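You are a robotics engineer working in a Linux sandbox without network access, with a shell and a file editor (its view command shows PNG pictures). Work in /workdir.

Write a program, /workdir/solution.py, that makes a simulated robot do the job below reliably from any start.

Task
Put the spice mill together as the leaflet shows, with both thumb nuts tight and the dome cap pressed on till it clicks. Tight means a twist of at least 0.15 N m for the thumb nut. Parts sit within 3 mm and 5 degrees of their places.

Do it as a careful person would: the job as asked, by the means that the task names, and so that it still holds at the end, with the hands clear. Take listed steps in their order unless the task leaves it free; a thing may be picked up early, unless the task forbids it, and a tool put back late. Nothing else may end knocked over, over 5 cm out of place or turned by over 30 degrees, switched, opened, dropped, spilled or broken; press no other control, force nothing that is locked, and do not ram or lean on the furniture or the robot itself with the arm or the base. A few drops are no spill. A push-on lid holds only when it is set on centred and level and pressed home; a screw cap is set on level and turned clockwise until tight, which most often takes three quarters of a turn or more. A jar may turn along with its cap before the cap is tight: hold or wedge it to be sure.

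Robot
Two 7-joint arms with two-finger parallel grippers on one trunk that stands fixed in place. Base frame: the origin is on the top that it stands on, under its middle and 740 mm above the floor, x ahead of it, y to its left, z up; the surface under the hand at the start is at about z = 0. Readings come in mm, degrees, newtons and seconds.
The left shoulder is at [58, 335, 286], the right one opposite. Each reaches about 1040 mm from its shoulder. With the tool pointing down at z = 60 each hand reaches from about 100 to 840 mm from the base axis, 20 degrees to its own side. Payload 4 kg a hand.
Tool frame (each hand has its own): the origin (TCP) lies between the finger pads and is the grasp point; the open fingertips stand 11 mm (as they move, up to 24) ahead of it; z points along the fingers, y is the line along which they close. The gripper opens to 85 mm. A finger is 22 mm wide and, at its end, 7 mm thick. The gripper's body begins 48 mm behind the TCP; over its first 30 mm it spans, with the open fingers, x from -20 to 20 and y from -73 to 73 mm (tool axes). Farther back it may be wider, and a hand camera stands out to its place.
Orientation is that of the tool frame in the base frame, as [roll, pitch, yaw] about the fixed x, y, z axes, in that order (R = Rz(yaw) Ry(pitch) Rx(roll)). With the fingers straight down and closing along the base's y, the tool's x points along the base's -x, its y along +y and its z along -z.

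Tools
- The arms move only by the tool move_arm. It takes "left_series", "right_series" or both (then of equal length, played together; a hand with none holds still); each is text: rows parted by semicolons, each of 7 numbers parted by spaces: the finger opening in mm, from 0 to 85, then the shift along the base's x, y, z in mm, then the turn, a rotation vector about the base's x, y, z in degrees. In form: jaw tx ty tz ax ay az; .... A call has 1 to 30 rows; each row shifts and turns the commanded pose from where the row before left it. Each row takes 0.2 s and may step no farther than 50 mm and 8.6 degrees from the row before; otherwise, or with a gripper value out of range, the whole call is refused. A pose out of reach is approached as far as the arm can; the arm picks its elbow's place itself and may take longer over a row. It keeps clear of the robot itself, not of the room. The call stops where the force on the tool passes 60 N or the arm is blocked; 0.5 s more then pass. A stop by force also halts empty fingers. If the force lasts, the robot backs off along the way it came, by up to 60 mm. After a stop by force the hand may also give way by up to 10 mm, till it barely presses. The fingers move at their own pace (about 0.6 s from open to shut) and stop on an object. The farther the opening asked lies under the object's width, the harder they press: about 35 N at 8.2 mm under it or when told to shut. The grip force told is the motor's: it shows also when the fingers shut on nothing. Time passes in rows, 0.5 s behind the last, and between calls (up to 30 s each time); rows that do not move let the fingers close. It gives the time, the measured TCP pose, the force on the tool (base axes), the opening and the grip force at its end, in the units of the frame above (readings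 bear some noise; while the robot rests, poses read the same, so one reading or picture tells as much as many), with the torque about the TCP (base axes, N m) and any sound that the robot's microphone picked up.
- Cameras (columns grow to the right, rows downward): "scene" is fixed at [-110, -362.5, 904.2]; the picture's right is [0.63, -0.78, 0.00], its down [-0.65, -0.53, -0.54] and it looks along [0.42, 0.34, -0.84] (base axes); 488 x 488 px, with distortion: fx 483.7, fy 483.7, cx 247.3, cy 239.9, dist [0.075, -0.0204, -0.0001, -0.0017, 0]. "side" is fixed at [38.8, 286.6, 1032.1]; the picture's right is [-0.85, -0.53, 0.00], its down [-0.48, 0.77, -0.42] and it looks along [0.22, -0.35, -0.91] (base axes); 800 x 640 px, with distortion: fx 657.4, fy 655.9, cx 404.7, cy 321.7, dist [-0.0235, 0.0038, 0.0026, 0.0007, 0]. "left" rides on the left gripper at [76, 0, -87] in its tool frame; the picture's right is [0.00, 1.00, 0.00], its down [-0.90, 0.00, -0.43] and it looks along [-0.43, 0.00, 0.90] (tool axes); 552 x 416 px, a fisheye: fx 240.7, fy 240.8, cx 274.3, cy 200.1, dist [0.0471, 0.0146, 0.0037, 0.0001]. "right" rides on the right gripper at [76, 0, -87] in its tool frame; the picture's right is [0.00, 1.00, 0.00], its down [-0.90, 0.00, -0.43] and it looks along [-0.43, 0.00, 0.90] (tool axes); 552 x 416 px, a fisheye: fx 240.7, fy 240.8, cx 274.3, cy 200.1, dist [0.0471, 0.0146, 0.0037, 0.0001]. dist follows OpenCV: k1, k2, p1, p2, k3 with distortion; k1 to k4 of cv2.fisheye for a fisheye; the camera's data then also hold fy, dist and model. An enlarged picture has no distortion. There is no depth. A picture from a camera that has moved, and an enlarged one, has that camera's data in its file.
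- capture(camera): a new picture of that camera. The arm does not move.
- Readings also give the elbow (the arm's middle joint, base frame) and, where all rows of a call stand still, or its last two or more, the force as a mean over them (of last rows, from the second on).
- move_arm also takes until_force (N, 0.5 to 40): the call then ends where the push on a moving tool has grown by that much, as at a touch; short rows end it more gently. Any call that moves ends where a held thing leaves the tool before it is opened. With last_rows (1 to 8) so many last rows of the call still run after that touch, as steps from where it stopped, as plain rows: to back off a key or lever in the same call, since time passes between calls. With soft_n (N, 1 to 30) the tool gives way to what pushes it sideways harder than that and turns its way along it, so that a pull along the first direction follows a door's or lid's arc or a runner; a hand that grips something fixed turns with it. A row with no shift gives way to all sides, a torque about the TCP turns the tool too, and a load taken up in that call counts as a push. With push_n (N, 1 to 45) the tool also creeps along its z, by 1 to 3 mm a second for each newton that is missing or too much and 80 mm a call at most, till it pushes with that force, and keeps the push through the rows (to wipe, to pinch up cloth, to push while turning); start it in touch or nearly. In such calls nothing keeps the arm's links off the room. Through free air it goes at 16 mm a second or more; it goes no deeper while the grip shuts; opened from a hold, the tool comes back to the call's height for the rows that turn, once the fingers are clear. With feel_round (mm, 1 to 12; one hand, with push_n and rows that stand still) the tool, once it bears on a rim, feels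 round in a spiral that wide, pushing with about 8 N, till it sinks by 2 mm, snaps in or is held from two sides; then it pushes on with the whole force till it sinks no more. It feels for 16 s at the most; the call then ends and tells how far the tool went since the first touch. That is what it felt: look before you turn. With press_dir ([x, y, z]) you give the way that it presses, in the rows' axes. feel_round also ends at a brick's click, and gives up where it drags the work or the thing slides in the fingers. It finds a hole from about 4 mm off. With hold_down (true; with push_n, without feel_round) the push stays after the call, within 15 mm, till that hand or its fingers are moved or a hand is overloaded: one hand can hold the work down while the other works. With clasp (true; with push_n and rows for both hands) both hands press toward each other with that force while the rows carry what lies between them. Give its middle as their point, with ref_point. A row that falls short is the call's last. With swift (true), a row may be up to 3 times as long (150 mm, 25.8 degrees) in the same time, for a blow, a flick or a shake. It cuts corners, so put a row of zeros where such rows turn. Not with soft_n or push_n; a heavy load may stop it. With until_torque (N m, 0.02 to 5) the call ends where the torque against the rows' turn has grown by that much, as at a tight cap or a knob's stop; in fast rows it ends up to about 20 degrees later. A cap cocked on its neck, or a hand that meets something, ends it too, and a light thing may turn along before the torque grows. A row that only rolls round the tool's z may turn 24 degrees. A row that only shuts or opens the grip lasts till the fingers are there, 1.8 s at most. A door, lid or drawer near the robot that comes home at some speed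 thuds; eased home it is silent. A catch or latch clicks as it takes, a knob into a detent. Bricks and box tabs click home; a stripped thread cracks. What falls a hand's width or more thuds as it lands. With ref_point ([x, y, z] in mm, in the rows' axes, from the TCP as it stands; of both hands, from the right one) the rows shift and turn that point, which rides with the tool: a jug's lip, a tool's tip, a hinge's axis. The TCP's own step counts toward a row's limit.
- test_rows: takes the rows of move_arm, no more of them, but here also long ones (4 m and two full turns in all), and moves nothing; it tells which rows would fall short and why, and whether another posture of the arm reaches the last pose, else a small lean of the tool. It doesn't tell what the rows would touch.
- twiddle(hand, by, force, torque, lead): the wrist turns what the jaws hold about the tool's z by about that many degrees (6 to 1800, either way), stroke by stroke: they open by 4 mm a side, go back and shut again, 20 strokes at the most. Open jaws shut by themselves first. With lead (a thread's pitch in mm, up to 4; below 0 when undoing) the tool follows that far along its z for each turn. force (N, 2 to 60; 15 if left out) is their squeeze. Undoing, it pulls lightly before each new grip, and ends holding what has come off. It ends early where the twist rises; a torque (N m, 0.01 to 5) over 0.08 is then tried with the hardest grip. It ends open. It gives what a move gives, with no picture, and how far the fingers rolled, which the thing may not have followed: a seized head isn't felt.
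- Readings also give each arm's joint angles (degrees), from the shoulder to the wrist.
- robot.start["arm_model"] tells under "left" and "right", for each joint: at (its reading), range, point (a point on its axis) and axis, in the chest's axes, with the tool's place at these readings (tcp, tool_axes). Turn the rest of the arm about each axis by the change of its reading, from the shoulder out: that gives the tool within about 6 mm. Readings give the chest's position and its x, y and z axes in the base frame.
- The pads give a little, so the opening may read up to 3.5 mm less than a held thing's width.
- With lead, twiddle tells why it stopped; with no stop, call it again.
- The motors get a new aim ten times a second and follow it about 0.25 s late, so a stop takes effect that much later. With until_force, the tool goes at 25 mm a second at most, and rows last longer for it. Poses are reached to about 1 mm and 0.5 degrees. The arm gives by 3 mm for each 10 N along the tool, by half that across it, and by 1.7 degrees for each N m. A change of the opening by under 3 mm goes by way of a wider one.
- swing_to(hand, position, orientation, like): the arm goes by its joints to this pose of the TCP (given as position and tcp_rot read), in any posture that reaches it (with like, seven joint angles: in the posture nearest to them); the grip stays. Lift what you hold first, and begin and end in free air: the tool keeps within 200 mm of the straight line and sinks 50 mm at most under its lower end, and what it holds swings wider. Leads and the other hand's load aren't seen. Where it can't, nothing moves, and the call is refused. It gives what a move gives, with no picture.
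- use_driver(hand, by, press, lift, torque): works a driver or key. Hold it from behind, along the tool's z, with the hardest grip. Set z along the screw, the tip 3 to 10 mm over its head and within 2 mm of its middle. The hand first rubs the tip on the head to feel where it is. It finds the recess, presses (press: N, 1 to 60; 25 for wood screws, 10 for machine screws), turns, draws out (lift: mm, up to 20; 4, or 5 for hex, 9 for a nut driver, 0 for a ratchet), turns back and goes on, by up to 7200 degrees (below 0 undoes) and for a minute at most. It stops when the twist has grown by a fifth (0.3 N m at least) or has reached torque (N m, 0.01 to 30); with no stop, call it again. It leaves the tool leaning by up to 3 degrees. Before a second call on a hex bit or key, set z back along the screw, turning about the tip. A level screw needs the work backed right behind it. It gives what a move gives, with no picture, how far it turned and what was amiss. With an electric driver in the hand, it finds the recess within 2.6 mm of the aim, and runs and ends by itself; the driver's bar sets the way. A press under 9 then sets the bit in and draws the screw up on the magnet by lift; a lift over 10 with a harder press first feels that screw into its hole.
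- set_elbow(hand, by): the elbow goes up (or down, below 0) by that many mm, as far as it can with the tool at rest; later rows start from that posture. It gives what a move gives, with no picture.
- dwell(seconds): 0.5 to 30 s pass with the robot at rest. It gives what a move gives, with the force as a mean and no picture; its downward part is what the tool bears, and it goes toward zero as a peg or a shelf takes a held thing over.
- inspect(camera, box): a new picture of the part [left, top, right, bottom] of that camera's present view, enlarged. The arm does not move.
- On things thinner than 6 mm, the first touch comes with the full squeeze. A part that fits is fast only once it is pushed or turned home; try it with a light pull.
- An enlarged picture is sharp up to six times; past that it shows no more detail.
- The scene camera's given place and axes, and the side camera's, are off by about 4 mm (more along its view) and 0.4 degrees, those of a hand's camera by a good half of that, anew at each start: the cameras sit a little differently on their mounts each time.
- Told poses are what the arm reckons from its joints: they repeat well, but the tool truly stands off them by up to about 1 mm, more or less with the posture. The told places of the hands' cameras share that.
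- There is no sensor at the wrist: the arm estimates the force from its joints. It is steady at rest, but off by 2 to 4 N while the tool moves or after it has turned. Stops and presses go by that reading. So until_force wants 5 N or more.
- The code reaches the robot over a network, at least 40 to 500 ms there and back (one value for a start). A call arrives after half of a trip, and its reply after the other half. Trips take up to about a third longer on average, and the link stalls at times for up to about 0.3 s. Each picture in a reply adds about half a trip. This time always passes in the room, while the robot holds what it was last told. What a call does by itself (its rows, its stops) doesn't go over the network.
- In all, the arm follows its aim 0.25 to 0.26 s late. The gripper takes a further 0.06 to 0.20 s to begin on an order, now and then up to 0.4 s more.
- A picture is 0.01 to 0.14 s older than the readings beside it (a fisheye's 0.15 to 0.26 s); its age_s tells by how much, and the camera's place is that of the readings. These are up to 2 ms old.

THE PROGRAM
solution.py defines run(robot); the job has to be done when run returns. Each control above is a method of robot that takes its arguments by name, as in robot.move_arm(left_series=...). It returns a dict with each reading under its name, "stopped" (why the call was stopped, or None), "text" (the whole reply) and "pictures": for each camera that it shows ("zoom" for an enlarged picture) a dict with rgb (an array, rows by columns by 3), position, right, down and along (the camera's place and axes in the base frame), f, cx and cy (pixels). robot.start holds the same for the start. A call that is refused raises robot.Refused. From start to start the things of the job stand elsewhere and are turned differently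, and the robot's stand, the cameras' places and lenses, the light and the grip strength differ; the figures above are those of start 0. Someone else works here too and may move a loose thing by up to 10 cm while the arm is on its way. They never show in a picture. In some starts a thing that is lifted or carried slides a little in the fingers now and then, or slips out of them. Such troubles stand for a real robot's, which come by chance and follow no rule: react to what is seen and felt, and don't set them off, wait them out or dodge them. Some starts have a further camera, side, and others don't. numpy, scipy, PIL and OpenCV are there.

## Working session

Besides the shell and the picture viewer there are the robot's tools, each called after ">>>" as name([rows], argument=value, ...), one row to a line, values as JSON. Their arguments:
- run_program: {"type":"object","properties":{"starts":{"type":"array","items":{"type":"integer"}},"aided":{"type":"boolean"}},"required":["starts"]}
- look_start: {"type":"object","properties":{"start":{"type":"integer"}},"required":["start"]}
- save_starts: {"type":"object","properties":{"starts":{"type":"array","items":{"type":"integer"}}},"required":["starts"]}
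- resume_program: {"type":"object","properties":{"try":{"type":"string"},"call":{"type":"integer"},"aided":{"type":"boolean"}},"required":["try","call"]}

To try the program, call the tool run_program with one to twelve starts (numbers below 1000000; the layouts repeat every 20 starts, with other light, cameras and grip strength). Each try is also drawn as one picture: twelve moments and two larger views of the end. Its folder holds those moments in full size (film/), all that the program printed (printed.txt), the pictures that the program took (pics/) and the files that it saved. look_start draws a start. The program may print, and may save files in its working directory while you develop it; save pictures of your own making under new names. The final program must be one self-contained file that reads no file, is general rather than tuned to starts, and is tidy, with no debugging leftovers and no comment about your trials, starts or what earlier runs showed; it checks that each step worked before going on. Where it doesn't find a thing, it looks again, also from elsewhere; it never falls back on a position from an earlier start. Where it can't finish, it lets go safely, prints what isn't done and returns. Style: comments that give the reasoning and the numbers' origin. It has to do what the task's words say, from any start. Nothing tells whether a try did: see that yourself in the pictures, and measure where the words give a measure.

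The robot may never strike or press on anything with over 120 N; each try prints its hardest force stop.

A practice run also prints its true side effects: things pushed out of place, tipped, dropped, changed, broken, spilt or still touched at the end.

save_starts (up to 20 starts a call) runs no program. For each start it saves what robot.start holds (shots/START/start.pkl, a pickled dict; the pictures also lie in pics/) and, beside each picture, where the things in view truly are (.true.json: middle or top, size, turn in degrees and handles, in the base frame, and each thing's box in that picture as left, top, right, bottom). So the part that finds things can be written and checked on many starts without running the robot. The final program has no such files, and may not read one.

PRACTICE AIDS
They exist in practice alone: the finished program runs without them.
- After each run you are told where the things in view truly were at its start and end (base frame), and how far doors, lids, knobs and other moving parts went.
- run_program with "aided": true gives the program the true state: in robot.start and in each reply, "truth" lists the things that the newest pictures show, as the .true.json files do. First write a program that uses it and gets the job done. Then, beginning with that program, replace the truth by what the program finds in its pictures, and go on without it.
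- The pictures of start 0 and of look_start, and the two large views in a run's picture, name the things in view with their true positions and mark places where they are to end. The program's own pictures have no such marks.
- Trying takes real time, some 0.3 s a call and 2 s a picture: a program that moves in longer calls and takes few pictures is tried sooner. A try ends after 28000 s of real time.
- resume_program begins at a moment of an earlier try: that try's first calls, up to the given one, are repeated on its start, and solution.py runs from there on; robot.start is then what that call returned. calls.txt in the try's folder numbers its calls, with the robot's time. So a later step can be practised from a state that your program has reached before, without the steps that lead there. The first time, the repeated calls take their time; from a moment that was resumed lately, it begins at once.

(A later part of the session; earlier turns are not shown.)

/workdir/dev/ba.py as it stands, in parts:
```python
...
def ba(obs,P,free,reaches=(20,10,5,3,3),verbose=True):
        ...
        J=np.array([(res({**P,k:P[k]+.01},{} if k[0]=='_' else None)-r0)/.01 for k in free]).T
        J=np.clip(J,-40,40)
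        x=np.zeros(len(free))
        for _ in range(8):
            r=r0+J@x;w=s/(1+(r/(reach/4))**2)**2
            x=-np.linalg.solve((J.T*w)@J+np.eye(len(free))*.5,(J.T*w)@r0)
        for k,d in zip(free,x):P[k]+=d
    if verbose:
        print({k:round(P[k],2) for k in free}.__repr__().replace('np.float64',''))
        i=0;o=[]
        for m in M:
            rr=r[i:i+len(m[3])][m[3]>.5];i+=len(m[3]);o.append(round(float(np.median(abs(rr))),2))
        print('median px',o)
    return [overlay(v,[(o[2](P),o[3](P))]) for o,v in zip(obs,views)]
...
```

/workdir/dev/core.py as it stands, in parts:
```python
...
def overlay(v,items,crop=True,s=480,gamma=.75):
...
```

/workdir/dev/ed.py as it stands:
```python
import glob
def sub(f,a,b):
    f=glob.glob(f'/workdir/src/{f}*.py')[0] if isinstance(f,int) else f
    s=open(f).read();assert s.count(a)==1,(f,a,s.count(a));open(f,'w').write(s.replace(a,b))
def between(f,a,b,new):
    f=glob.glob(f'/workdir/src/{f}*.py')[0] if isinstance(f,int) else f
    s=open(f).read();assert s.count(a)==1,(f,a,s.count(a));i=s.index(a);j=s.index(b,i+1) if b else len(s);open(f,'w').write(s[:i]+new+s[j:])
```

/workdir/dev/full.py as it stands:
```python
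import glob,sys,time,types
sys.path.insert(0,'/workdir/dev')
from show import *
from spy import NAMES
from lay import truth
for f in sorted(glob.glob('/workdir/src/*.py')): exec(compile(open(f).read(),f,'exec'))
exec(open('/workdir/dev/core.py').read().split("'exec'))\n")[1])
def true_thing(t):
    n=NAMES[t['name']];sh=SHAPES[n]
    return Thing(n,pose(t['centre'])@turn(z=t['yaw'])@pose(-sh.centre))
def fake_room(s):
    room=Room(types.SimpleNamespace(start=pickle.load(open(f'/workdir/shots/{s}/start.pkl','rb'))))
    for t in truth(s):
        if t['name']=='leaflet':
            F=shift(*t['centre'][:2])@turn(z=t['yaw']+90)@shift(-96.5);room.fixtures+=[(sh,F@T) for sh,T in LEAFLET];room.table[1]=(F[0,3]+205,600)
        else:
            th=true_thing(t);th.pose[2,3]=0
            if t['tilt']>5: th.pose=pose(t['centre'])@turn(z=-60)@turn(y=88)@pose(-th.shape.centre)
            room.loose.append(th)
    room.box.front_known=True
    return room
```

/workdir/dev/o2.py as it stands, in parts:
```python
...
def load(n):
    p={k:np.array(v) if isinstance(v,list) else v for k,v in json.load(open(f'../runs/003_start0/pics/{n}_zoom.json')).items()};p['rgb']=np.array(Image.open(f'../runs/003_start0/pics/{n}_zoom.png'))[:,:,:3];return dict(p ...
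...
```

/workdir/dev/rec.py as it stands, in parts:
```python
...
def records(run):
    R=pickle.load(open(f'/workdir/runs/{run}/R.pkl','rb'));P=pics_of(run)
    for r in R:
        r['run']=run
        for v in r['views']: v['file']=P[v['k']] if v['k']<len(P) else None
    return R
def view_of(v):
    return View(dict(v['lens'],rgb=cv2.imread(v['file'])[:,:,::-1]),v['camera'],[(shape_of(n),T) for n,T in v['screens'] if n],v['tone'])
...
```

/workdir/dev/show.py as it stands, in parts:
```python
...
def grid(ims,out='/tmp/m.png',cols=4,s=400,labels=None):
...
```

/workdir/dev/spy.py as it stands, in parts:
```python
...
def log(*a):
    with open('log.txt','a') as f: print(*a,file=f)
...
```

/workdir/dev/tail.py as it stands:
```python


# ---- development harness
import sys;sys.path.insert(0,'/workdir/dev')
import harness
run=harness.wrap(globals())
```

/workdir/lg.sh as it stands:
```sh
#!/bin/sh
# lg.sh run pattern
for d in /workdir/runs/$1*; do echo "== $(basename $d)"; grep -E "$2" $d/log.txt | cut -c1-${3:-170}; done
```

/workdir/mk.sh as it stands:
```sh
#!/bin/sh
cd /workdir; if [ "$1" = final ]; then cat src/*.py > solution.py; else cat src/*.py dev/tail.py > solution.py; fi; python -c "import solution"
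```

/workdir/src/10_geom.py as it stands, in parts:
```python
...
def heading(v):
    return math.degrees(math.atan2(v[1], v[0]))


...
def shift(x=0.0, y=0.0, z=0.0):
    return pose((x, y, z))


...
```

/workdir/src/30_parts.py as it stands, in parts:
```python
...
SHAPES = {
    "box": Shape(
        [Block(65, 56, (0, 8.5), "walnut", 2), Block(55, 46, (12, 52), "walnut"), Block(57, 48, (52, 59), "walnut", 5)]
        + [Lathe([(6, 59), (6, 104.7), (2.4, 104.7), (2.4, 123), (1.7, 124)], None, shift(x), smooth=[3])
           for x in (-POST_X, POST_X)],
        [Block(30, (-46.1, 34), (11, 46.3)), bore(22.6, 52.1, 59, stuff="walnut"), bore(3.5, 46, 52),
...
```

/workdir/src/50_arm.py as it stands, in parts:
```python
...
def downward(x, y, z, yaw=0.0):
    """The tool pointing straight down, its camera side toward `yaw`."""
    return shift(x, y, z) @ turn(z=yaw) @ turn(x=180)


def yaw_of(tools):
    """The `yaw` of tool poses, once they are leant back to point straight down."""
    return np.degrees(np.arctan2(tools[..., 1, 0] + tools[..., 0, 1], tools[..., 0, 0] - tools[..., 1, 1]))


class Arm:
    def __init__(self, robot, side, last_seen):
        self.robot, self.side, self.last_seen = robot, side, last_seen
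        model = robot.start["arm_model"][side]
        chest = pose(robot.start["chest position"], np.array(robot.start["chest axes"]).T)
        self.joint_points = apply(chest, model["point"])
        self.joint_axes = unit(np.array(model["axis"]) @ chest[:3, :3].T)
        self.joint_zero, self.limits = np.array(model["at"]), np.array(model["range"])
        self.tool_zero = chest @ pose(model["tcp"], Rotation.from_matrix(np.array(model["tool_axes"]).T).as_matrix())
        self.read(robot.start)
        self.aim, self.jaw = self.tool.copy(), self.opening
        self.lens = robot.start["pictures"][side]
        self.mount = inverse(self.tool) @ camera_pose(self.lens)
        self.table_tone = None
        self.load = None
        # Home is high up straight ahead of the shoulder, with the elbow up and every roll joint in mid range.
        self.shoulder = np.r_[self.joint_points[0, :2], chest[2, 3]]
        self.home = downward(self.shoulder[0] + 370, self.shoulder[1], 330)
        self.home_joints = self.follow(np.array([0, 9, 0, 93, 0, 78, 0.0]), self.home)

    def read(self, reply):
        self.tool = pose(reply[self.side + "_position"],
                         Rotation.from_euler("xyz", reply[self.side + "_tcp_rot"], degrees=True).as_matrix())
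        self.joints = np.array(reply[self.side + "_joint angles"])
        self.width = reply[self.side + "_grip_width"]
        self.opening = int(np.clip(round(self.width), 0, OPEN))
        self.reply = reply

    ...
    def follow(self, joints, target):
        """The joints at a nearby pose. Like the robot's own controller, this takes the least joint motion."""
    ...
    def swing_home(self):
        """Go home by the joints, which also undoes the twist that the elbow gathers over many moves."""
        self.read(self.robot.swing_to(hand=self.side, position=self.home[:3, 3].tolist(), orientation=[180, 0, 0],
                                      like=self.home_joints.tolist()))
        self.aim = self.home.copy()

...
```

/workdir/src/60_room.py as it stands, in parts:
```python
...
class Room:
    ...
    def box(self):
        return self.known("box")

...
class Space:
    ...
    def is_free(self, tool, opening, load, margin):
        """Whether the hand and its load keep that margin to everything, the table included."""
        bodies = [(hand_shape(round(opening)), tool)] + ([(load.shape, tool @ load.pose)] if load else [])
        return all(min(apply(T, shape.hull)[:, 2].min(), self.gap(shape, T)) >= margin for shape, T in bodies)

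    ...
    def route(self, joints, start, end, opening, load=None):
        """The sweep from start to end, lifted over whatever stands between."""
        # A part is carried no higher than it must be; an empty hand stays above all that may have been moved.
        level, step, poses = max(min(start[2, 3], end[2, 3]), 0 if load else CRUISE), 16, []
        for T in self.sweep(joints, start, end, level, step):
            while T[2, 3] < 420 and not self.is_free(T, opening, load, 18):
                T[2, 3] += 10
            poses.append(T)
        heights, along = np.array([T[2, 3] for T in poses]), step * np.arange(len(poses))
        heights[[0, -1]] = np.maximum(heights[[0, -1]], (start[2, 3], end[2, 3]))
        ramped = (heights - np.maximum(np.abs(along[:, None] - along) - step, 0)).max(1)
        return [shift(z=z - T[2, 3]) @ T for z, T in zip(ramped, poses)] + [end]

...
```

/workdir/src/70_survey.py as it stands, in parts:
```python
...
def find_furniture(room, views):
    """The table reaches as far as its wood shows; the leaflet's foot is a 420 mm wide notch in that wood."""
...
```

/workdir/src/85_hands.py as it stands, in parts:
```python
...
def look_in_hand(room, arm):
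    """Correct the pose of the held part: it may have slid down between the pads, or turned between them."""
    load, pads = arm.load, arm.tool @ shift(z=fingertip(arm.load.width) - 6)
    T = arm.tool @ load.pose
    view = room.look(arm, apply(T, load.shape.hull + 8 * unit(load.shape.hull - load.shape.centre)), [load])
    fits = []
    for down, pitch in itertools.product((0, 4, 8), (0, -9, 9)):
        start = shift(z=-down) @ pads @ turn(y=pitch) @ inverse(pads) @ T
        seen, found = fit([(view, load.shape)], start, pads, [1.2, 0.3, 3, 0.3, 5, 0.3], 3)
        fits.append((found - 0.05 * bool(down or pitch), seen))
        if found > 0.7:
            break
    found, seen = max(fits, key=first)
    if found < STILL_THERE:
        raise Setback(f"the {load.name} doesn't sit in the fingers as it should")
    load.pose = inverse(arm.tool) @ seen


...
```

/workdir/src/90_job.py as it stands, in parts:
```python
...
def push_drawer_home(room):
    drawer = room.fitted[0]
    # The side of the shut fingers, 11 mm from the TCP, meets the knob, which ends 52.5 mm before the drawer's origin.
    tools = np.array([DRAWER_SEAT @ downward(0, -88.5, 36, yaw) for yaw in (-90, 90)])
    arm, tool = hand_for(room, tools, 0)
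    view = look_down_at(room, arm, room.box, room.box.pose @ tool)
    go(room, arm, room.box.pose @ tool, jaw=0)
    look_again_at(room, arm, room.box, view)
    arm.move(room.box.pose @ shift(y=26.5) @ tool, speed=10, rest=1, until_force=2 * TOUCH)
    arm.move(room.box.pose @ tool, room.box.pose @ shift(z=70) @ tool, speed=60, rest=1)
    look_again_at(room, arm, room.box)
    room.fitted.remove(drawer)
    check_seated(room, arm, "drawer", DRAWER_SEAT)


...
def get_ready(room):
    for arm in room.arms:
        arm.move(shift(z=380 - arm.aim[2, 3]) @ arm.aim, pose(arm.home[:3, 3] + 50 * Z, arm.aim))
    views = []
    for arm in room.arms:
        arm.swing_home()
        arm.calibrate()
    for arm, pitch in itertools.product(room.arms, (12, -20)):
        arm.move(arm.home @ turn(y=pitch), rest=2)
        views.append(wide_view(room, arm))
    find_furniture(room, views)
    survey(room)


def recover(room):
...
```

```bash
cd /workdir; ./lg.sh 017 '^[^0-9]' | grep -v ' ID ' | sed 's/np.float64//; s/look_//; s/  */ /g; s/-0\. /0 /g; s/0\. /0 /g'
```

```text
== 017_start18
> survey
STEP put the drawer in call 44 cpu 10
> clear_front
 REC find_front box 0.90 [-0.33 -0.4 0 ] err[-0.4 0.6 0 ] yaw-90 tilt0
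 PLAN drawer [ 146.11 -179.65 18. ] ('left', (1.9), 'tilt', 0, 'grip', 0) 0.1s
 REC down_at drawer 0.66 [-1.45 1.5 0 ] err[-0.3 -0.2 0 ] yaw-108 tilt0
 FIT again_at drawer 1 0.67 [ 0.25 0.42 0 ] [ 0 0 0.5] err[-0.1 0.3 0 ] yaw-108 tilt0
 FIT again_at drawer 2 0.73 [-0.02 0.2 -0.96] [ 0 0 0.] err[-0.1 0.5 -1. ] yaw-108 tilt0
PRINT Trying to put the drawer in: the drawer slipped out of the fingers.
> recover
STEP put the drawer in call 63 cpu 13
> clear_front
> survey drawer
 PLAN drawer [274.21 -77.28 18. ] ('left', (1.7), 'tilt', 0, 'grip', 0) 0.1s
 REC down_at drawer 0.66 [ 0.07 0.68 0 ] err[-0.7 -0.6 0 ] yaw-98 tilt0
 FIT again_at drawer 1 0.66 [ 0.26 0.91 0 ] [ 0 0 0.6] err[-0.5 0.3 0 ] yaw-98 tilt0
 FIT again_at drawer 2 0.74 [ 0.02 0.09 -0.93] [ 0 0 0.2] err[-0.5 0.4 -0.9] yaw-98 tilt0
 REC down_at box 0.92 [-0.12 -0.02 0 ] err[-0.5 0.6 0 ] yaw-90 tilt0
 FIT in_hand drawer 1 0.72 [0.22 0.02 0.32] [0 2.2 0.1] err[ 0.1 0.1 -0.5] yaw-91 tilt0
 FIT again_at box 1 0.88 [0.32 0.07 0 ] [0 0 -0.] err[-0.2 0.6 0 ] yaw-90 tilt0
 FIT again_at box 2 0.91 [-0.18 -0.04 0.1 ] [0 0 -0.] err[-0.4 0.6 0.1] yaw-90 tilt0
 FIT in_hand drawer 1 0.70 [ 0.03 0 0.1 ] [0 0.2 0 ] err[-0.1 0.2 -0.1] yaw-91 tilt2
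 FIT in_hand drawer 1 0.61 [0.31 0.05 0.24] [0 2. -0.] err[-0.3 0.1 -4.1] yaw-91 tilt2
 FIT in_hand drawer 1 0.56 [-0.38 -0.15 2.87] [-0.1 1.5 -0.1] err[-0.9 0.4 2.7] yaw-91 tilt2
 FIT in_hand drawer 1 0.56 [ 0.2 -0.03 -0.6 ] [-0.1 1.4 0 ] err[ 0.2 0.2 -2.7] yaw-91 tilt2
 FIT in_hand drawer 1 0.52 [ 0.01 0.01 -1.88] [ 0 -1. 0.] err[-0.9 0.2 -7.6] yaw-91 tilt2
 FIT in_hand drawer 1 0.57 [-0.4 -0.15 -1.66] [-0.1 0.3 -0.1] err[-0.6 0.4 2.6] yaw-91 tilt2
 FIT in_hand drawer 1 0.63 [ 0.01 -0.01 -1.01] [0 0.4 0 ] err[-0.1 0.2 -6.9] yaw-91 tilt2
 FIT in_hand drawer 1 0.55 [-0.88 -0.04 1.02] [ 0 2. -0.] err[ -1.2 0.2 -12.8] yaw-91 tilt2
 FIT in_hand drawer 1 0.56 [-0.37 0.07 1.55] [0 2.3 0 ] err[-0.5 0.1 -3.6] yaw-91 tilt2
 FIT again_at box 1 0.95 [ 0.15 -0.18 0 ] [0 0 0.] err[-0.2 0.4 0.1] yaw-90 tilt0
 FIT again_at box 1 0.92 [-0.09 -0.25 0 ] [0 0 0.] err[-0.3 0.2 0.1] yaw-90 tilt0
STEP push the drawer home call 94 cpu 17
 REC down_at box 1.03 [0.25 0.61 0 ] err[-0.1 0.8 0.1] yaw-90 tilt0
 FIT again_at box 1 0.95 [-0.29 -0.12 0 ] [ 0 0 0.1] err[-0.3 0.6 0.1] yaw-90 tilt0
 FIT again_at box 2 0.96 [0.14 0.05 0.1 ] [0 0 -0.] err[-0.2 0.7 0.2] yaw-90 tilt0
 FIT again_at box 1 0.91 [ 0.2 -0.08 0 ] [0 0 -0.] err[0 0.6 0.2] yaw-90 tilt0
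 FIT check_seated drawer 1 0.84 [-0.89 0.94 -3.27] [-3.5 0.2 0.1] err[ 0.4 0.4 -3.1] yaw-90 tilt0
STEP fit the grinding ring call 106 cpu 18
 PLAN ring [287.18 301.11 10.1 ] ('right', (3.5), 'tilt', 0, 'grip', 0) 0.2s
 REC down_at ring 0.75 [-0.08 1.36 0 ] err[-0.9 0.5 0.1] yaw0 tilt0
 FIT again_at ring 1 0.89 [ 0.49 -0.03 0 ] [0 0 0.] err[-0.4 0.4 0.1] yaw0 tilt0
 FIT again_at ring 2 0.84 [-0.12 -0.08 -0.38] [0 0 0.] err[-0.5 0.4 -0.3] yaw0 tilt0
 REC down_at box 1.03 [-0.18 -0.05 0 ] err[-0.2 0.6 0.2] yaw-90 tilt0
 FIT in_hand ring 1 0.91 [-0.01 0.06 -0.09] [ 0 -0.7 0 ] err[-0.1 0 -0.3] yaw-10 tilt0
 FIT again_at box 1 0.99 [-0.3 -0.17 0 ] [0 0 -0.1] err[-0.5 0.4 0.2] yaw-90 tilt0
 FIT again_at box 2 0.97 [0.19 0.09 0.19] [0 0 0.1] err[-0.3 0.5 0.4] yaw-90 tilt0
 FIT in_hand ring 1 0.89 [ 0.05 0.01 -0.07] [ 0 0.1 0 ] err[-0.7 -0.3 -0.5] yaw-10 tilt1
> feel_onto
 FIT again_at box 1 0.91 [ 0.25 0.08 0 ] [0 0 -0.] err[0 0.6 0.4] yaw-90 tilt0
 FIT check_seated ring 1 0.91 [-0.18 0.38 -0.96] [ 0 -0.1 0 ] err[ 0.3 -0.3 -0.6] yaw-13 tilt0
STEP fit the spindle call 133 cpu 20
 PLAN spindle [383.65 208.44 54. ] ('left', (0.2), 'tilt', 0, 'grip', 0) 0.3s
 REC down_at spindle 0.67 [ 0.14 -0.63 0 ] err[-0.2 -0.2 0 ] yaw-108 tilt0
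 FIT again_at spindle 1 0.91 [ 0.01 -0.45 0 ] [0 0 0.] err[-0.2 -0.6 0 ] yaw-108 tilt0
 FIT again_at spindle 2 0.91 [-0.21 0.2 -0.93] [0 0 0.] err[-0.4 -0.4 -0.9] yaw-108 tilt0
 REC down_at box 0.95 [-0.38 -0.1 0 ] err[-0.4 0.5 0.4] yaw-90 tilt0
 FIT in_hand spindle 1 0.94 [-0.18 -0.02 -0.52] [-0.1 -0.2 0 ] err[0 -0.3 -0.8] yaw-98 tilt0
 FIT again_at box 1 0.88 [-0.14 -0.52 0 ] [0 0 -0.] err[-0.6 -0.1 0.4] yaw-90 tilt0
 FIT again_at box 2 0.90 [ 0.06 0.09 -0.23] [0 0 -0.] err[-0.5 0 0.2] yaw-90 tilt0
 FIT in_hand spindle 1 0.92 [-0.15 -0.01 0.25] [0 0.2 0 ] err[-0.9 -0.1 -0.4] yaw-98 tilt0
> feel_onto
 FIT again_at box 1 0.88 [ 0.06 -0.03 0 ] [0 0 0.] err[-0.4 0 0.2] yaw-90 tilt0
 FIT check_seated spindle 1 0.90 [-0.78 0.19 -0.28] [ 0.3 -0.2 0 ] err[-0.3 -0.2 0.9] yaw-99 tilt0
STEP fit the hopper call 159 cpu 22
 PLAN hopper [251.64 221.24 22.6 ] ('right', (1.7), 'tilt', 0, 'grip', 0) 0.2s
 REC down_at hopper 0.94 [-0.23 -0.22 0 ] err[-0.6 0 0.6] yaw-117 tilt0
 FIT again_at hopper 1 0.89 [ 0.01 0.06 0 ] [0 0 0.] err[-0.6 0.1 0.6] yaw-117 tilt0
 FIT again_at hopper 2 0.92 [-0.05 -0.11 -0.63] [ 0 0 0.] err[-0.6 0 0 ] yaw-117 tilt0
 REC down_at box 0.97 [ 0.23 0.6 0 ] err[-0.2 0.6 0.2] yaw-90 tilt0
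 FIT in_hand hopper 1 0.94 [-0.36 0.04 0.37] [0 -0.4 0 ] err[-0.2 -0.1 -0.9] yaw-137 tilt0
 FIT again_at box 1 0.93 [-0.16 -0.08 0 ] [0 0 -0.1] err[-0.4 0.5 0.2] yaw-90 tilt0
 FIT again_at box 2 0.93 [ 0.08 0.04 -0.03] [0 0 0.1] err[-0.3 0.6 0.1] yaw-90 tilt0
 FIT in_hand hopper 1 0.92 [ 0.04 0.01 -0.07] [0 0.1 0 ] err[-0.8 0.3 -0.8] yaw-137 tilt1
> feel_onto
 FIT again_at box 1 0.88 [ 0.2 -0.05 0 ] [0 0 -0.] err[-0.1 0.5 0.1] yaw-90 tilt0
 FIT check_seated hopper 1 0.99 [-1.1 0.1 -0.41] [0 -0.1 0 ] err[0 0.6 -0.1] yaw-136 tilt0
STEP fit the bridge call 188 cpu 24
 PLAN bridge [522.07 442.35 4.6 ] ('left', (4.8), 'tilt', 0, 'grip', 0) 0.6s
 REC down_at bridge 1.09 [ 1.03 0.52 0 ] err[ 0.1 -0.1 -0.4] yaw-28 tilt0
 FIT again_at bridge 1 0.91 [ 0.29 0.05 0 ] [0 0 0.] err[ 0.4 -0.1 -0.4] yaw-28 tilt0
 FIT again_at bridge 2 0.96 [-0.24 0.04 -0.55] [ 0 0 -0.] err[ 0.1 0 -1. ] yaw-28 tilt0
 REC down_at box 0.95 [-0.2 -0.65 0 ] err[-0.3 -0.1 0.1] yaw-90 tilt0
 FIT in_hand bridge 1 0.98 [-0.2 0.02 2.23] [0 -0.4 -0.1] err[-0.2 0.8 -1.1] yaw-90 tilt0
 FIT again_at box 1 0.88 [-0.34 0.39 0 ] [ 0 0 -0.1] err[-0.6 0.3 0.1] yaw-90 tilt0
 FIT again_at box 2 0.90 [ 0.08 -0.09 0.24] [0 0 0.] err[-0.6 0.2 0.4] yaw-90 tilt0
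 FIT in_hand bridge 1 0.98 [ 0.23 -0.02 -0.39] [ 0 0.2 0 ] err[-0.2 0.4 -0.7] yaw-90 tilt1
> feel_onto
 FIT again_at box 1 0.80 [ 0.17 -0.25 0 ] [0 0 0.1] err[-0.4 -0.1 0.4] yaw-90 tilt0
 FIT check_seated bridge 1 0.99 [-0.08 0.32 -0.94] [0.1 0.2 0.2] err[-0.1 0 -1.1] yaw-90 tilt0
STEP put the first thumb nut on call 216 cpu 26
 PLAN nut [ 339.26 -212.06 7.1 ] ('left', (0.4), 'tilt', 0, 'grip', 0) 0.2s
 REC down_at nut 0.84 [-1.02 -1.06 0 ] err[ 0.2 -0.1 0.1] yaw-101 tilt0
PRINT Trying to put the first thumb nut on: the left arm has no way there.
> recover
STEP put the first thumb nut on call 222 cpu 27
 PLAN nut [ 338.24 -213.13 7.1 ] ('left', (0.4), 'tilt', 0, 'grip', 0) 0.1s
 REC down_at nut 0.83 [-0.02 -0.03 0 ] err[ 0.2 -0.2 0.1] yaw-101 tilt0
PRINT Trying to put the first thumb nut on: the left arm has no way there.
> recover
STEP put the first thumb nut on call 227 cpu 28
 PLAN nut [ 338.22 -213.16 7.1 ] ('left', (0.4), 'tilt', 0, 'grip', 0) 0.1s
 REC down_at nut 0.84 [-0.3 0.14 0 ] err[-0.1 0 0.1] yaw-101 tilt0
PRINT Trying to put the first thumb nut on: the left arm has no way there.
PRINT Not done: put the first thumb nut on, tighten the first thumb nut, put the second thumb nut on, tighten the second thumb nut, fit the collar, fit the crank, put the
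END cpu 28
```

```bash
cd /workdir/dev; python - <<'E'
from ed import *
sub(50,'''        # Home is high up straight ahead of the shoulder, with the elbow up and every roll joint in mid range.
        self.shoulder = np.r_[self.joint_points[0, :2], chest[2, 3]]
        self.home = downward(self.shoulder[0] + 370, self.shoulder[1], 330)
        self.home_joints = self.follow(np.array([0, 9, 0, 93, 0, 78, 0.0]), self.home)
''','''        self.shoulder = np.r_[self.joint_points[0, :2], chest[2, 3]]
        self.set_home(370, 0, 330)

    def set_home(self, ahead, aside, height):
        """Home is where the arm waits: ahead of the shoulder, with the elbow up and every roll joint in mid range."""
        azimuth = heading((ahead, aside))
        self.home = downward(self.shoulder[0] + ahead, self.shoulder[1] + aside, height, azimuth)
        self.home_joints = self.follow(np.array([-azimuth, 0, 0, 90, 0, 90, 0]), self.home)
''')
sub(50,'''        self.read(self.robot.swing_to(hand=self.side, position=self.home[:3, 3].tolist(), orientation=[180, 0, 0],
                                      like=self.home_joints.tolist()))''','''        self.read(self.robot.swing_to(hand=self.side, position=self.home[:3, 3].tolist(),
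                                      orientation=[180, 0, float(yaw_of(self.home))], like=self.home_joints.tolist()))''')
sub(60,'''            while T[2, 3] < 420 and not self.is_free(T, opening, load, 18):
                T[2, 3] += 10
            poses.append(T)
''','''            lifted = (shift(z=up) @ T for up in [*range(0, 420 - int(T[2, 3]), 10), *range(-10, -100, -10)])
            poses.append(next((U for U in lifted if self.is_free(U, opening, load, 18)), T))
''')
sub(90,'''    find_furniture(room, views)
''','''    find_furniture(room, views)
    for arm in room.arms:  # from now on each waits high up and swung outward, as far as the wall allows
        arm.set_home(330, min(120 * np.sign(arm.shoulder[1]), room.table[1, 1] - 115 - arm.shoulder[1]), 410)
''')
sub(85,'''        fits.append((found - 0.05 * bool(down or pitch), seen))
        if found > 0.7:''','''        fits.append((found - 0.08 * bool(down or pitch), seen))
        if found > (0.6 if load.name == "drawer" else 0.8):  # the drawer's rounded edges show less well''')
sub(90,'shift(y=26.5)','shift(y=29)')
sub('/workdir/dev/full.py','''    room.box.front_known=True
''','''    room.box.front_known=True
    for arm in room.arms: arm.set_home(330, min(120 * np.sign(arm.shoulder[1]), room.table[1, 1] - 115 - arm.shoulder[1]), 410)
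''')
E
python p1.py $(seq 0 19) | grep -o STAGE | wc -l; python -c "
from full import *
print([a.home_joints for a in fake_room(0).arms])"; cd ..; ./mk.sh;  cat > lv.sh <<'E'
#!/bin/sh
# lv.sh run from-pattern : vision/step lines
for d in /workdir/runs/$1*; do echo "== $(basename $d)"; sed -n "/${2:-.}/,/${3:-^END}/p" $d/log.txt | grep '^[^0-9]' | sed 's/np.float64//; s/look_//; s/  */ /g; s/-0\. /0 /g; s/0\. /0 /g' | cut -c1-200; done
E
chmod +x lv.sh
```

```text
21
[array([-19.92,   5.06,   0.29,  82.26,  -0.03,  92.68,   0.26]), array([-0.71,  4.74, 21.91, 82.9 , -1.77, 92.7 ,  2.47])]
```

>>> run_program(starts=[18,7], aided=true)

```text
start 18: the program ran to its end; ended at 541 s after 294 calls; force stops 0; side effects: mill nut0 is still touched; picture: runs/018_start18/film.png
truly, at the start (base frame, mm): wooden mill box middle [377.0, 104.0, 62.0], turned -90.0 degrees; little mill drawer middle [145.0, -178.0, 18.0], turned -108.0 degrees; grinding ring middle [288.0, 302.0, 10.0], turned 0.0 degrees; grinding spindle middle [384.0, 208.0, 54.0], turned -108.0 degrees; brass hopper middle [252.0, 221.0, 22.0], turned -117.0 degrees; bearing bridge middle [523.0, 443.0, 5.0], turned -28.0 degrees; steel collar middle [477.0, 110.0, 11.0], turned -148.0 degrees; mill crank middle [170.0, -2.0, 19.0], turned -165.0 degrees; thumb nut middle [127.0, -64.0, 7.0], turned -172.0 degrees; thumb nut middle [338.0, -213.0, 7.0], turned -101.0 degrees; dome cap middle [457.0, 1.0, 9.0], turned 125.0 degrees; leaflet middle [616.0, 109.0, 133.0], turned -88.0 degrees; spindle holder middle [390.0, 300.0, 8.0], turned -90.0 degrees
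truly, at the end (base frame, mm): wooden mill box middle [377.0, 104.0, 62.0], turned -90.0 degrees; little mill drawer middle [357.0, 104.0, 30.0], turned -90.0 degrees; grinding ring middle [377.0, 104.0, 62.0], turned -15.0 degrees; grinding spindle middle [377.0, 104.0, 100.0], turned -98.0 degrees; brass hopper middle [377.0, 105.0, 82.0], turned -137.0 degrees; bearing bridge middle [377.0, 104.0, 110.0], turned -90.0 degrees; steel collar middle [477.0, 110.0, 11.0], turned -148.0 degrees; mill crank middle [170.0, -2.0, 19.0], turned -165.0 degrees; thumb nut middle [390.0, -450.0, 387.0], turned 119.0 degrees; thumb nut middle [291.0, -60.0, 7.0], turned -93.0 degrees; dome cap middle [457.0, 1.0, 9.0], turned 125.0 degrees; spindle holder middle [390.0, 300.0, 8.0], turned -90.0 degrees
Trying to put the first thumb nut on: the box isn't where it was.
Trying to put the first thumb nut on: the box isn't where it was.
Trying to put the first thumb nut on: the box isn't where it was.
Not done: put the first thumb nut on, tighten the first thumb nut, put the second thumb nut on, tighten the second thumb nut, fit the collar, fit the crank, put the dome cap on, press the dome cap home

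start 7: the program ran to its end; ended at 313 s after 176 calls; force stops 0; side effects: mill drawer is still touched; picture: runs/018_start7/film.png
truly, at the start (base frame, mm): wooden mill box middle [297.0, 27.0, 62.0], turned 8.0 degrees; little mill drawer middle [291.0, -133.0, 18.0], turned -88.0 degrees; grinding ring middle [117.0, 224.0, 10.0], turned -24.0 degrees; grinding spindle middle [242.0, 134.0, 54.0], turned 151.0 degrees; brass hopper middle [265.0, 252.0, 22.0], turned 76.0 degrees; bearing bridge middle [534.0, 270.0, 5.0], turned -156.0 degrees; steel collar middle [408.0, -71.0, 11.0], turned 77.0 degrees; mill crank middle [451.0, -146.0, 19.0], turned -121.0 degrees; thumb nut middle [431.0, -424.0, 7.0], turned 111.0 degrees; thumb nut middle [317.0, -235.0, 7.0], turned 154.0 degrees; dome cap middle [224.0, -229.0, 9.0], turned 95.0 degrees; spindle holder middle [390.0, 150.0, 8.0], turned -90.0 degrees; leaflet middle [608.0, -24.0, 133.0], turned -87.0 degrees
truly, at the end (base frame, mm): wooden mill box middle [297.0, 116.0, 62.0], turned 50.0 degrees; little mill drawer middle [361.0, 439.0, 394.0], turned 111.0 degrees; grinding ring middle [117.0, 224.0, 10.0], turned -24.0 degrees; grinding spindle middle [231.0, 146.0, 54.0], turned 149.0 degrees; brass hopper middle [265.0, 252.0, 22.0], turned 76.0 degrees; bearing bridge middle [534.0, 270.0, 5.0], turned -156.0 degrees; steel collar middle [408.0, -71.0, 11.0], turned 77.0 degrees; mill crank middle [451.0, -146.0, 19.0], turned -121.0 degrees; thumb nut middle [431.0, -424.0, 7.0], turned 111.0 degrees; thumb nut middle [317.0, -235.0, 7.0], turned 154.0 degrees; dome cap middle [224.0, -229.0, 9.0], turned 95.0 degrees
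Trying to put the drawer in: the box isn't where it was.
Trying to put the drawer in: the box isn't where it was.
Trying to put the drawer in: the box isn't where it was.
Not done: put the drawer in, push the drawer home, fit the grinding ring, fit the spindle, fit the hopper, fit the bridge, put the first thumb nut on, tighten the first thumb nut, put the second thumb nut on, tighten the second thumb nut, fit the collar, fit the crank, put the dome cap on, press the dome cap home
```

```bash
cd /workdir; ./lv.sh 018 'STEP put the first' | grep -v 'at box'
```

```text
== 018_start18
STEP put the first thumb nut on call 209 cpu 23
 PLAN nut [128.46 -63.69 7.1 ] ('left', (0.2), 'tilt', 0, 'grip', 0) 0.2s
 REC down_at nut 0.90 [-1.42 -0.03 0 ] err[0 0.3 0.1] yaw-172 tilt0
 FIT again_at nut 1 0.94 [-0.04 -0.64 0 ] [ 0 0 -0.] err[ 0 -0.4 0.1] yaw-172 tilt0
 FIT again_at nut 2 0.94 [-0.04 0.56 -0.93] [ 0 0 -0.] err[0 0.2 -0.8] yaw-172 tilt0
PRINT Trying to put the first thumb nut on: the box isn't where it was.
> recover
> survey box
 ID [402.5 72.5] 15.0 True 0.35 box 0 0.4s err[ 20.7 -44.5 0 ] yaw-90 tilt0
 ID [366.25 112.5 ] 85.0 True 0.48 box 0 0.4s err[ 8. 0 0.] yaw-90 tilt0
 ID [363.75 118.75] 91.25 True 0.41 box 0 0.4s err[-1.9 -9. 0 ] yaw-90 tilt0
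 REC find_front box 0.78 [-8.54 0.38 0 ] err[-0.5 0.4 0 ] yaw-90 tilt0
> set_down
STEP put the first thumb nut on call 241 cpu 26
 PLAN nut [ 339.43 -212.33 7.1 ] ('left', (0.4), 'tilt', 0, 'grip', 0) 0.1s
 REC down_at nut 0.85 [-1.25 -0.8 0 ] err[ 0.2 -0.1 0.1] yaw-101 tilt0
 FIT again_at nut 1 0.95 [-0.27 -0.2 0 ] [ 0 0 -0.] err[-0.1 -0.3 0.1] yaw-101 tilt0
 FIT again_at nut 2 0.93 [ 0.1 0 0.14] [ 0 0 -0.] err[ 0 -0.3 0.2] yaw-101 tilt0
PRINT Trying to put the first thumb nut on: the box isn't where it was.
> recover
> survey box
 ID [363.75 113.75] 83.75 True 0.43 box 0 0.9s err[ 8.4 -4.4 0 ] yaw-90 tilt0
 ID [226.25 121.25] 26.25 True 0.88 nut 0 0.3s err[0 -0.1 0.1] yaw-145 tilt0
 ID [362.5 117.5] 90.0 True 0.49 box 0 0.4s err[ 6.8 -0.1 0 ] yaw-90 tilt0
 ID [410 41.25] 17.5 True 0.34 box 0 0.4s err[ 32.5 -49.6 0 ] yaw-90 tilt0
 REC find_front box 0.80 [-6.93 0.56 0 ] err[-0.1 0.5 0 ] yaw-90 tilt0
> set_down
STEP put the first thumb nut on call 275 cpu 30
 PLAN nut [229.97 119.9 7.1 ] ('right', (0.2), 'tilt', 0, 'grip', 0) 0.1s
 REC down_at nut 0.85 [ 0.28 0.71 0 ] err[0.3 0.6 0.1] yaw-145 tilt0
 FIT again_at nut 1 0.96 [-0.19 0.05 0 ] [0 0 -0.] err[0.1 0.7 0.1] yaw-145 tilt0
 FIT again_at nut 2 0.93 [ 0.09 -0.01 0.03] [0 0 -0.] err[0.1 0.6 0.1] yaw-145 tilt0
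PRINT Trying to put the first thumb nut on: the box isn't where it was.
PRINT Not done: put the first thumb nut on, tighten the first thumb nut, put the second thumb nut on, tighten the second thumb nut, fit the collar, fit the crank, put the dome cap on, press the dome c
END cpu 31
== 018_start7
```

```bash
cd /workdir; grep -B1 'REC look_down_at box' runs/018_start18/log.txt | tail -9 | cut -c1-120; ./lv.sh 018_start7 'STEP put the drawer' | grep -v 'at drawer'; grep -B1 'REC look_down_at box' runs/018_start7/log.txt | grep insp
```

```text
--
223 inspect {'camera': 'left', 'box': [172, 0, 381, 210]}
  REC look_down_at box 0.10 [-0.08 -0.04 -0.  ] err[-0.5 -0.   0.3] yaw-90 tilt0
--
256 inspect {'camera': 'left', 'box': [164, 0, 400, 236]}
  REC look_down_at box 0.10 [ 0.31 -0.42  0.  ] err[-0.2 -0.1  0. ] yaw-90 tilt0
--
292 inspect {'camera': 'right', 'box': [163, 0, 400, 237]}
  REC look_down_at box 0.10 [0.22 0.26 0.  ] err[ 0.1  0.7 -0. ] yaw-90 tilt0
== 018_start7
STEP put the drawer in call 74 cpu 16
> clear_front
 REC find_front box 0.94 [ 1.1 -0.08 0 ] err[ 0.8 -0.5 0 ] yaw8 tilt0
 PLAN drawer [ 290.98 -133.52 18. ] ('left', (2.0), 'tilt', 0, 'grip', 0) 0.2s
 REC down_at box 0.97 [-0.68 -0.03 0 ] err[ 0.2 -0.6 0 ] yaw8 tilt0
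 FIT in_hand drawer 1 0.53 [-0.14 -0.01 0.33] [ 0.1 -2. -0.2] err[0.1 0.7 0.9] yaw9 tilt0
 FIT in_hand drawer 1 0.53 [-0.14 0 0.33] [ 0.1 6.9 -0.2] err[0.1 0.7 0.9] yaw9 tilt0
 FIT in_hand drawer 1 0.50 [ 0.2 0.1 -1.3] [0 -8.7 -0.2] err[0.1 0.2 1.3] yaw9 tilt0
 FIT in_hand drawer 1 0.52 [-0.32 -0.03 -3.23] [ 0 -1.8 -0.2] err[0.1 1. 0.3] yaw9 tilt0
 FIT in_hand drawer 1 0.38 [0.99 0.08 0.3 ] [0 -1.9 -0.1] err[ 0.2 -0.4 1.5] yaw9 tilt0
 FIT in_hand drawer 1 0.43 [-0.8 -0.11 -1.15] [ 0 -1. -0.] err[ 0.3 0.7 -6.8] yaw9 tilt0
 FIT in_hand drawer 1 0.22 [0 -0.23 0.28] [ 0.1 -1.9 0.1] err[ 0.5 0.9 -7.1] yaw9 tilt0
 FIT in_hand drawer 1 0.36 [ 0.63 0.17 -3.06] [0 -1.7 -0.1] err[0.1 0 0.8] yaw9 tilt0
 FIT in_hand drawer 1 0.27 [0.05 0.11 2.19] [ 0 -2.8 0 ] err[ 0.2 0.3 -13.2] yaw9 tilt0
 FIT again_at box 1 0.00 [ 0 0 -0.] [0 0 0.] err[ 0.2 -0.6 0 ] yaw8 tilt0
PRINT Trying to put the drawer in: the box isn't where it was.
> recover
> survey box
 ID [295. 32.5] 85.0 True 1.0 box 0 0.5s err[-0.1 0 0 ] yaw8 tilt0
 REC find_front box 0.10 [-0.25 -0.03 0 ] err[-0.4 0 0 ] yaw8 tilt0
> set_down
STEP put the drawer in call 114 cpu 20
> clear_front
> survey drawer
 ID [ 315. -111.25] 66.25 True 0.66 drawer 0 1.8s err[ 0.4 -0.7 0 ] yaw30 tilt0
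 PLAN drawer [ 320.45 -120.73 18. ] ('left', (0.1), 'tilt', 0, 'grip', 0) 0.1s
 REC down_at box 0.98 [ 0.52 -0.46 0 ] err[ 0.1 -0.5 0 ] yaw8 tilt0
 FIT in_hand drawer 1 0.53 [-0.36 -0.13 1. ] [ 0.1 -1.5 -0.3] err[ 0 1.2 -0.8] yaw9 tilt0
 FIT in_hand drawer 1 0.52 [-0.3 -0.09 0.87] [ 0.1 7.1 -0.3] err[0 1.1 -0.5] yaw9 tilt0
 FIT in_hand drawer 1 0.41 [-0.17 -0.3 1.1 ] [0 -7. 0.2] err[ 0.5 0.8 -2.7] yaw9 tilt0
 FIT in_hand drawer 1 0.56 [-0.42 -0.13 -2.71] [ 0.1 -1.4 -0.2] err[ 0.1 1.3 -1.1] yaw9 tilt0
 FIT in_hand drawer 1 0.37 [1.42 0.21 0.22] [ 0 -2.3 -0.2] err[ 0 -0.5 1.2] yaw9 tilt0
 FIT in_hand drawer 1 0.48 [-0.53 -0.15 -1.25] [ 0.1 -5.5 -0.1] err[ 0.2 1.4 -5.1] yaw9 tilt0
 FIT in_hand drawer 1 0.23 [ 0.32 -0.03 0.35] [ 0 -2.1 0 ] err[ 0.1 0.8 -7.8] yaw9 tilt0
 FIT in_hand drawer 1 0.35 [ 1.14 0.25 -3.15] [0 -2.1 -0.2] err[-0.1 -0.1 0.4] yaw9 tilt0
 FIT in_hand drawer 1 0.25 [-0.27 0 2.92] [ 0 -2.1 0 ] err[ 0.1 0.7 -15.1] yaw9 tilt0
 FIT again_at box 1 0.00 [0 0 0.] [0 0 0.] err[ 0.1 -0.5 0 ] yaw8 tilt0
PRINT Trying to put the drawer in: the box isn't where it was.
> recover
> survey box
 ID [295. 32.5] 85.0 True 1.01 box 0 0.5s err[0 -0.4 0 ] yaw8 tilt0
 REC find_front box 0.10 [-0.32 0.23 0 ] err[-0.4 -0.2 0 ] yaw8 tilt0
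> set_down
STEP put the drawer in call 151 cpu 25
> clear_front
> survey drawer
 ID [ 315. -112.5] 65.0 True 0.66 drawer 0 1.9s err[ 0.3 0.7 0 ] yaw30 tilt0
 PLAN drawer [ 320.27 -121.3 18. ] ('left', (0.1), 'tilt', 0, 'grip', 0) 0.1s
 REC down_at box 0.98 [ 0.66 -0.28 0 ] err[ 0.3 -0.5 0 ] yaw8 tilt0
 FIT in_hand drawer 1 0.53 [-0.59 -0.11 1.22] [ 0.1 -1.6 -0.2] err[ 0.9 0.5 -0.8] yaw9 tilt0
 FIT in_hand drawer 1 0.52 [-0.53 -0.1 1.11] [ 0.1 7.3 -0.3] err[ 0.9 0.4 -0.6] yaw9 tilt0
 FIT in_hand drawer 1 0.39 [ 0.4 -0.26 0 ] [0 -5.6 0 ] err[ 1.4 -0.7 -2.2] yaw9 tilt0
 FIT in_hand drawer 1 0.54 [-0.64 -0.13 -2.52] [ 0.1 -1.5 -0.2] err[ 1. 0.7 -1.1] yaw9 tilt0
 FIT in_hand drawer 1 0.38 [1.11 0.1 0.24] [ 0.1 -2.1 -0.2] err[ 1. -1.2 1.2] yaw9 tilt0
 FIT in_hand drawer 1 0.47 [-0.73 -0.19 -0.98] [ 0.1 -5.3 -0.1] err[ 1.1 0.8 -5.3] yaw9 tilt0
 FIT in_hand drawer 1 0.24 [ 0.04 -0.06 0.56] [ 0 -2.1 0 ] err[ 1. 0.2 -7.9] yaw9 tilt0
 FIT in_hand drawer 1 0.36 [ 0.73 0.25 -3.01] [ 0 -1.9 -0.2] err[ 0.8 -0.8 0.4] yaw9 tilt0
 FIT in_hand drawer 1 0.26 [-0.33 -0.05 2.99] [ 0.1 -1.7 0 ] err[ 1.1 -0.1 -15.2] yaw9 tilt0
 FIT again_at box 1 0.00 [0 0 0.] [0 0 0.] err[ 0.3 -0.5 0 ] yaw8 tilt0
PRINT Trying to put the drawer in: the box isn't where it was.
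PRINT Not done: put the drawer in, push the drawer home, fit the grinding ring, fit the spindle, fit the hopper, fit the bridge, put the first thumb nut on, tighten the first thumb nut, put the second
END cpu 29
96 inspect {'camera': 'left', 'box': [137, 0, 408, 272]}
133 inspect {'camera': 'left', 'box': [136, 0, 406, 270]}
170 inspect {'camera': 'left', 'box': [136, 0, 407, 271]}
```

```bash
cd /workdir/dev; grep -B1 'in_hand drawer' ../runs/018_start18/log.txt | grep insp; python - <<'E'
from rec import *
ims=[]
for run in('018_start7','018_start18'):
    R=records(run)
    r=[r for r in R if r['who']=='look_in_hand' and r['name']=='drawer'][0]
    ims.append(overlay(view_of(r['views'][0]),[(SHAPES['drawer'],r['T'])],s=640))
r=[r for r in R if r['who']=='look_down_at' and r['name']=='box'][-1]
ims.append(overlay(view_of(r['views'][0]),[(SHAPES['box'],r['r'][0])],s=640))
grid(ims,s=640,cols=3)
E
```

```text
69 inspect {'camera': 'left', 'box': [161, 56, 398, 292]}
73 inspect {'camera': 'left', 'box': [162, 54, 399, 291]}
```

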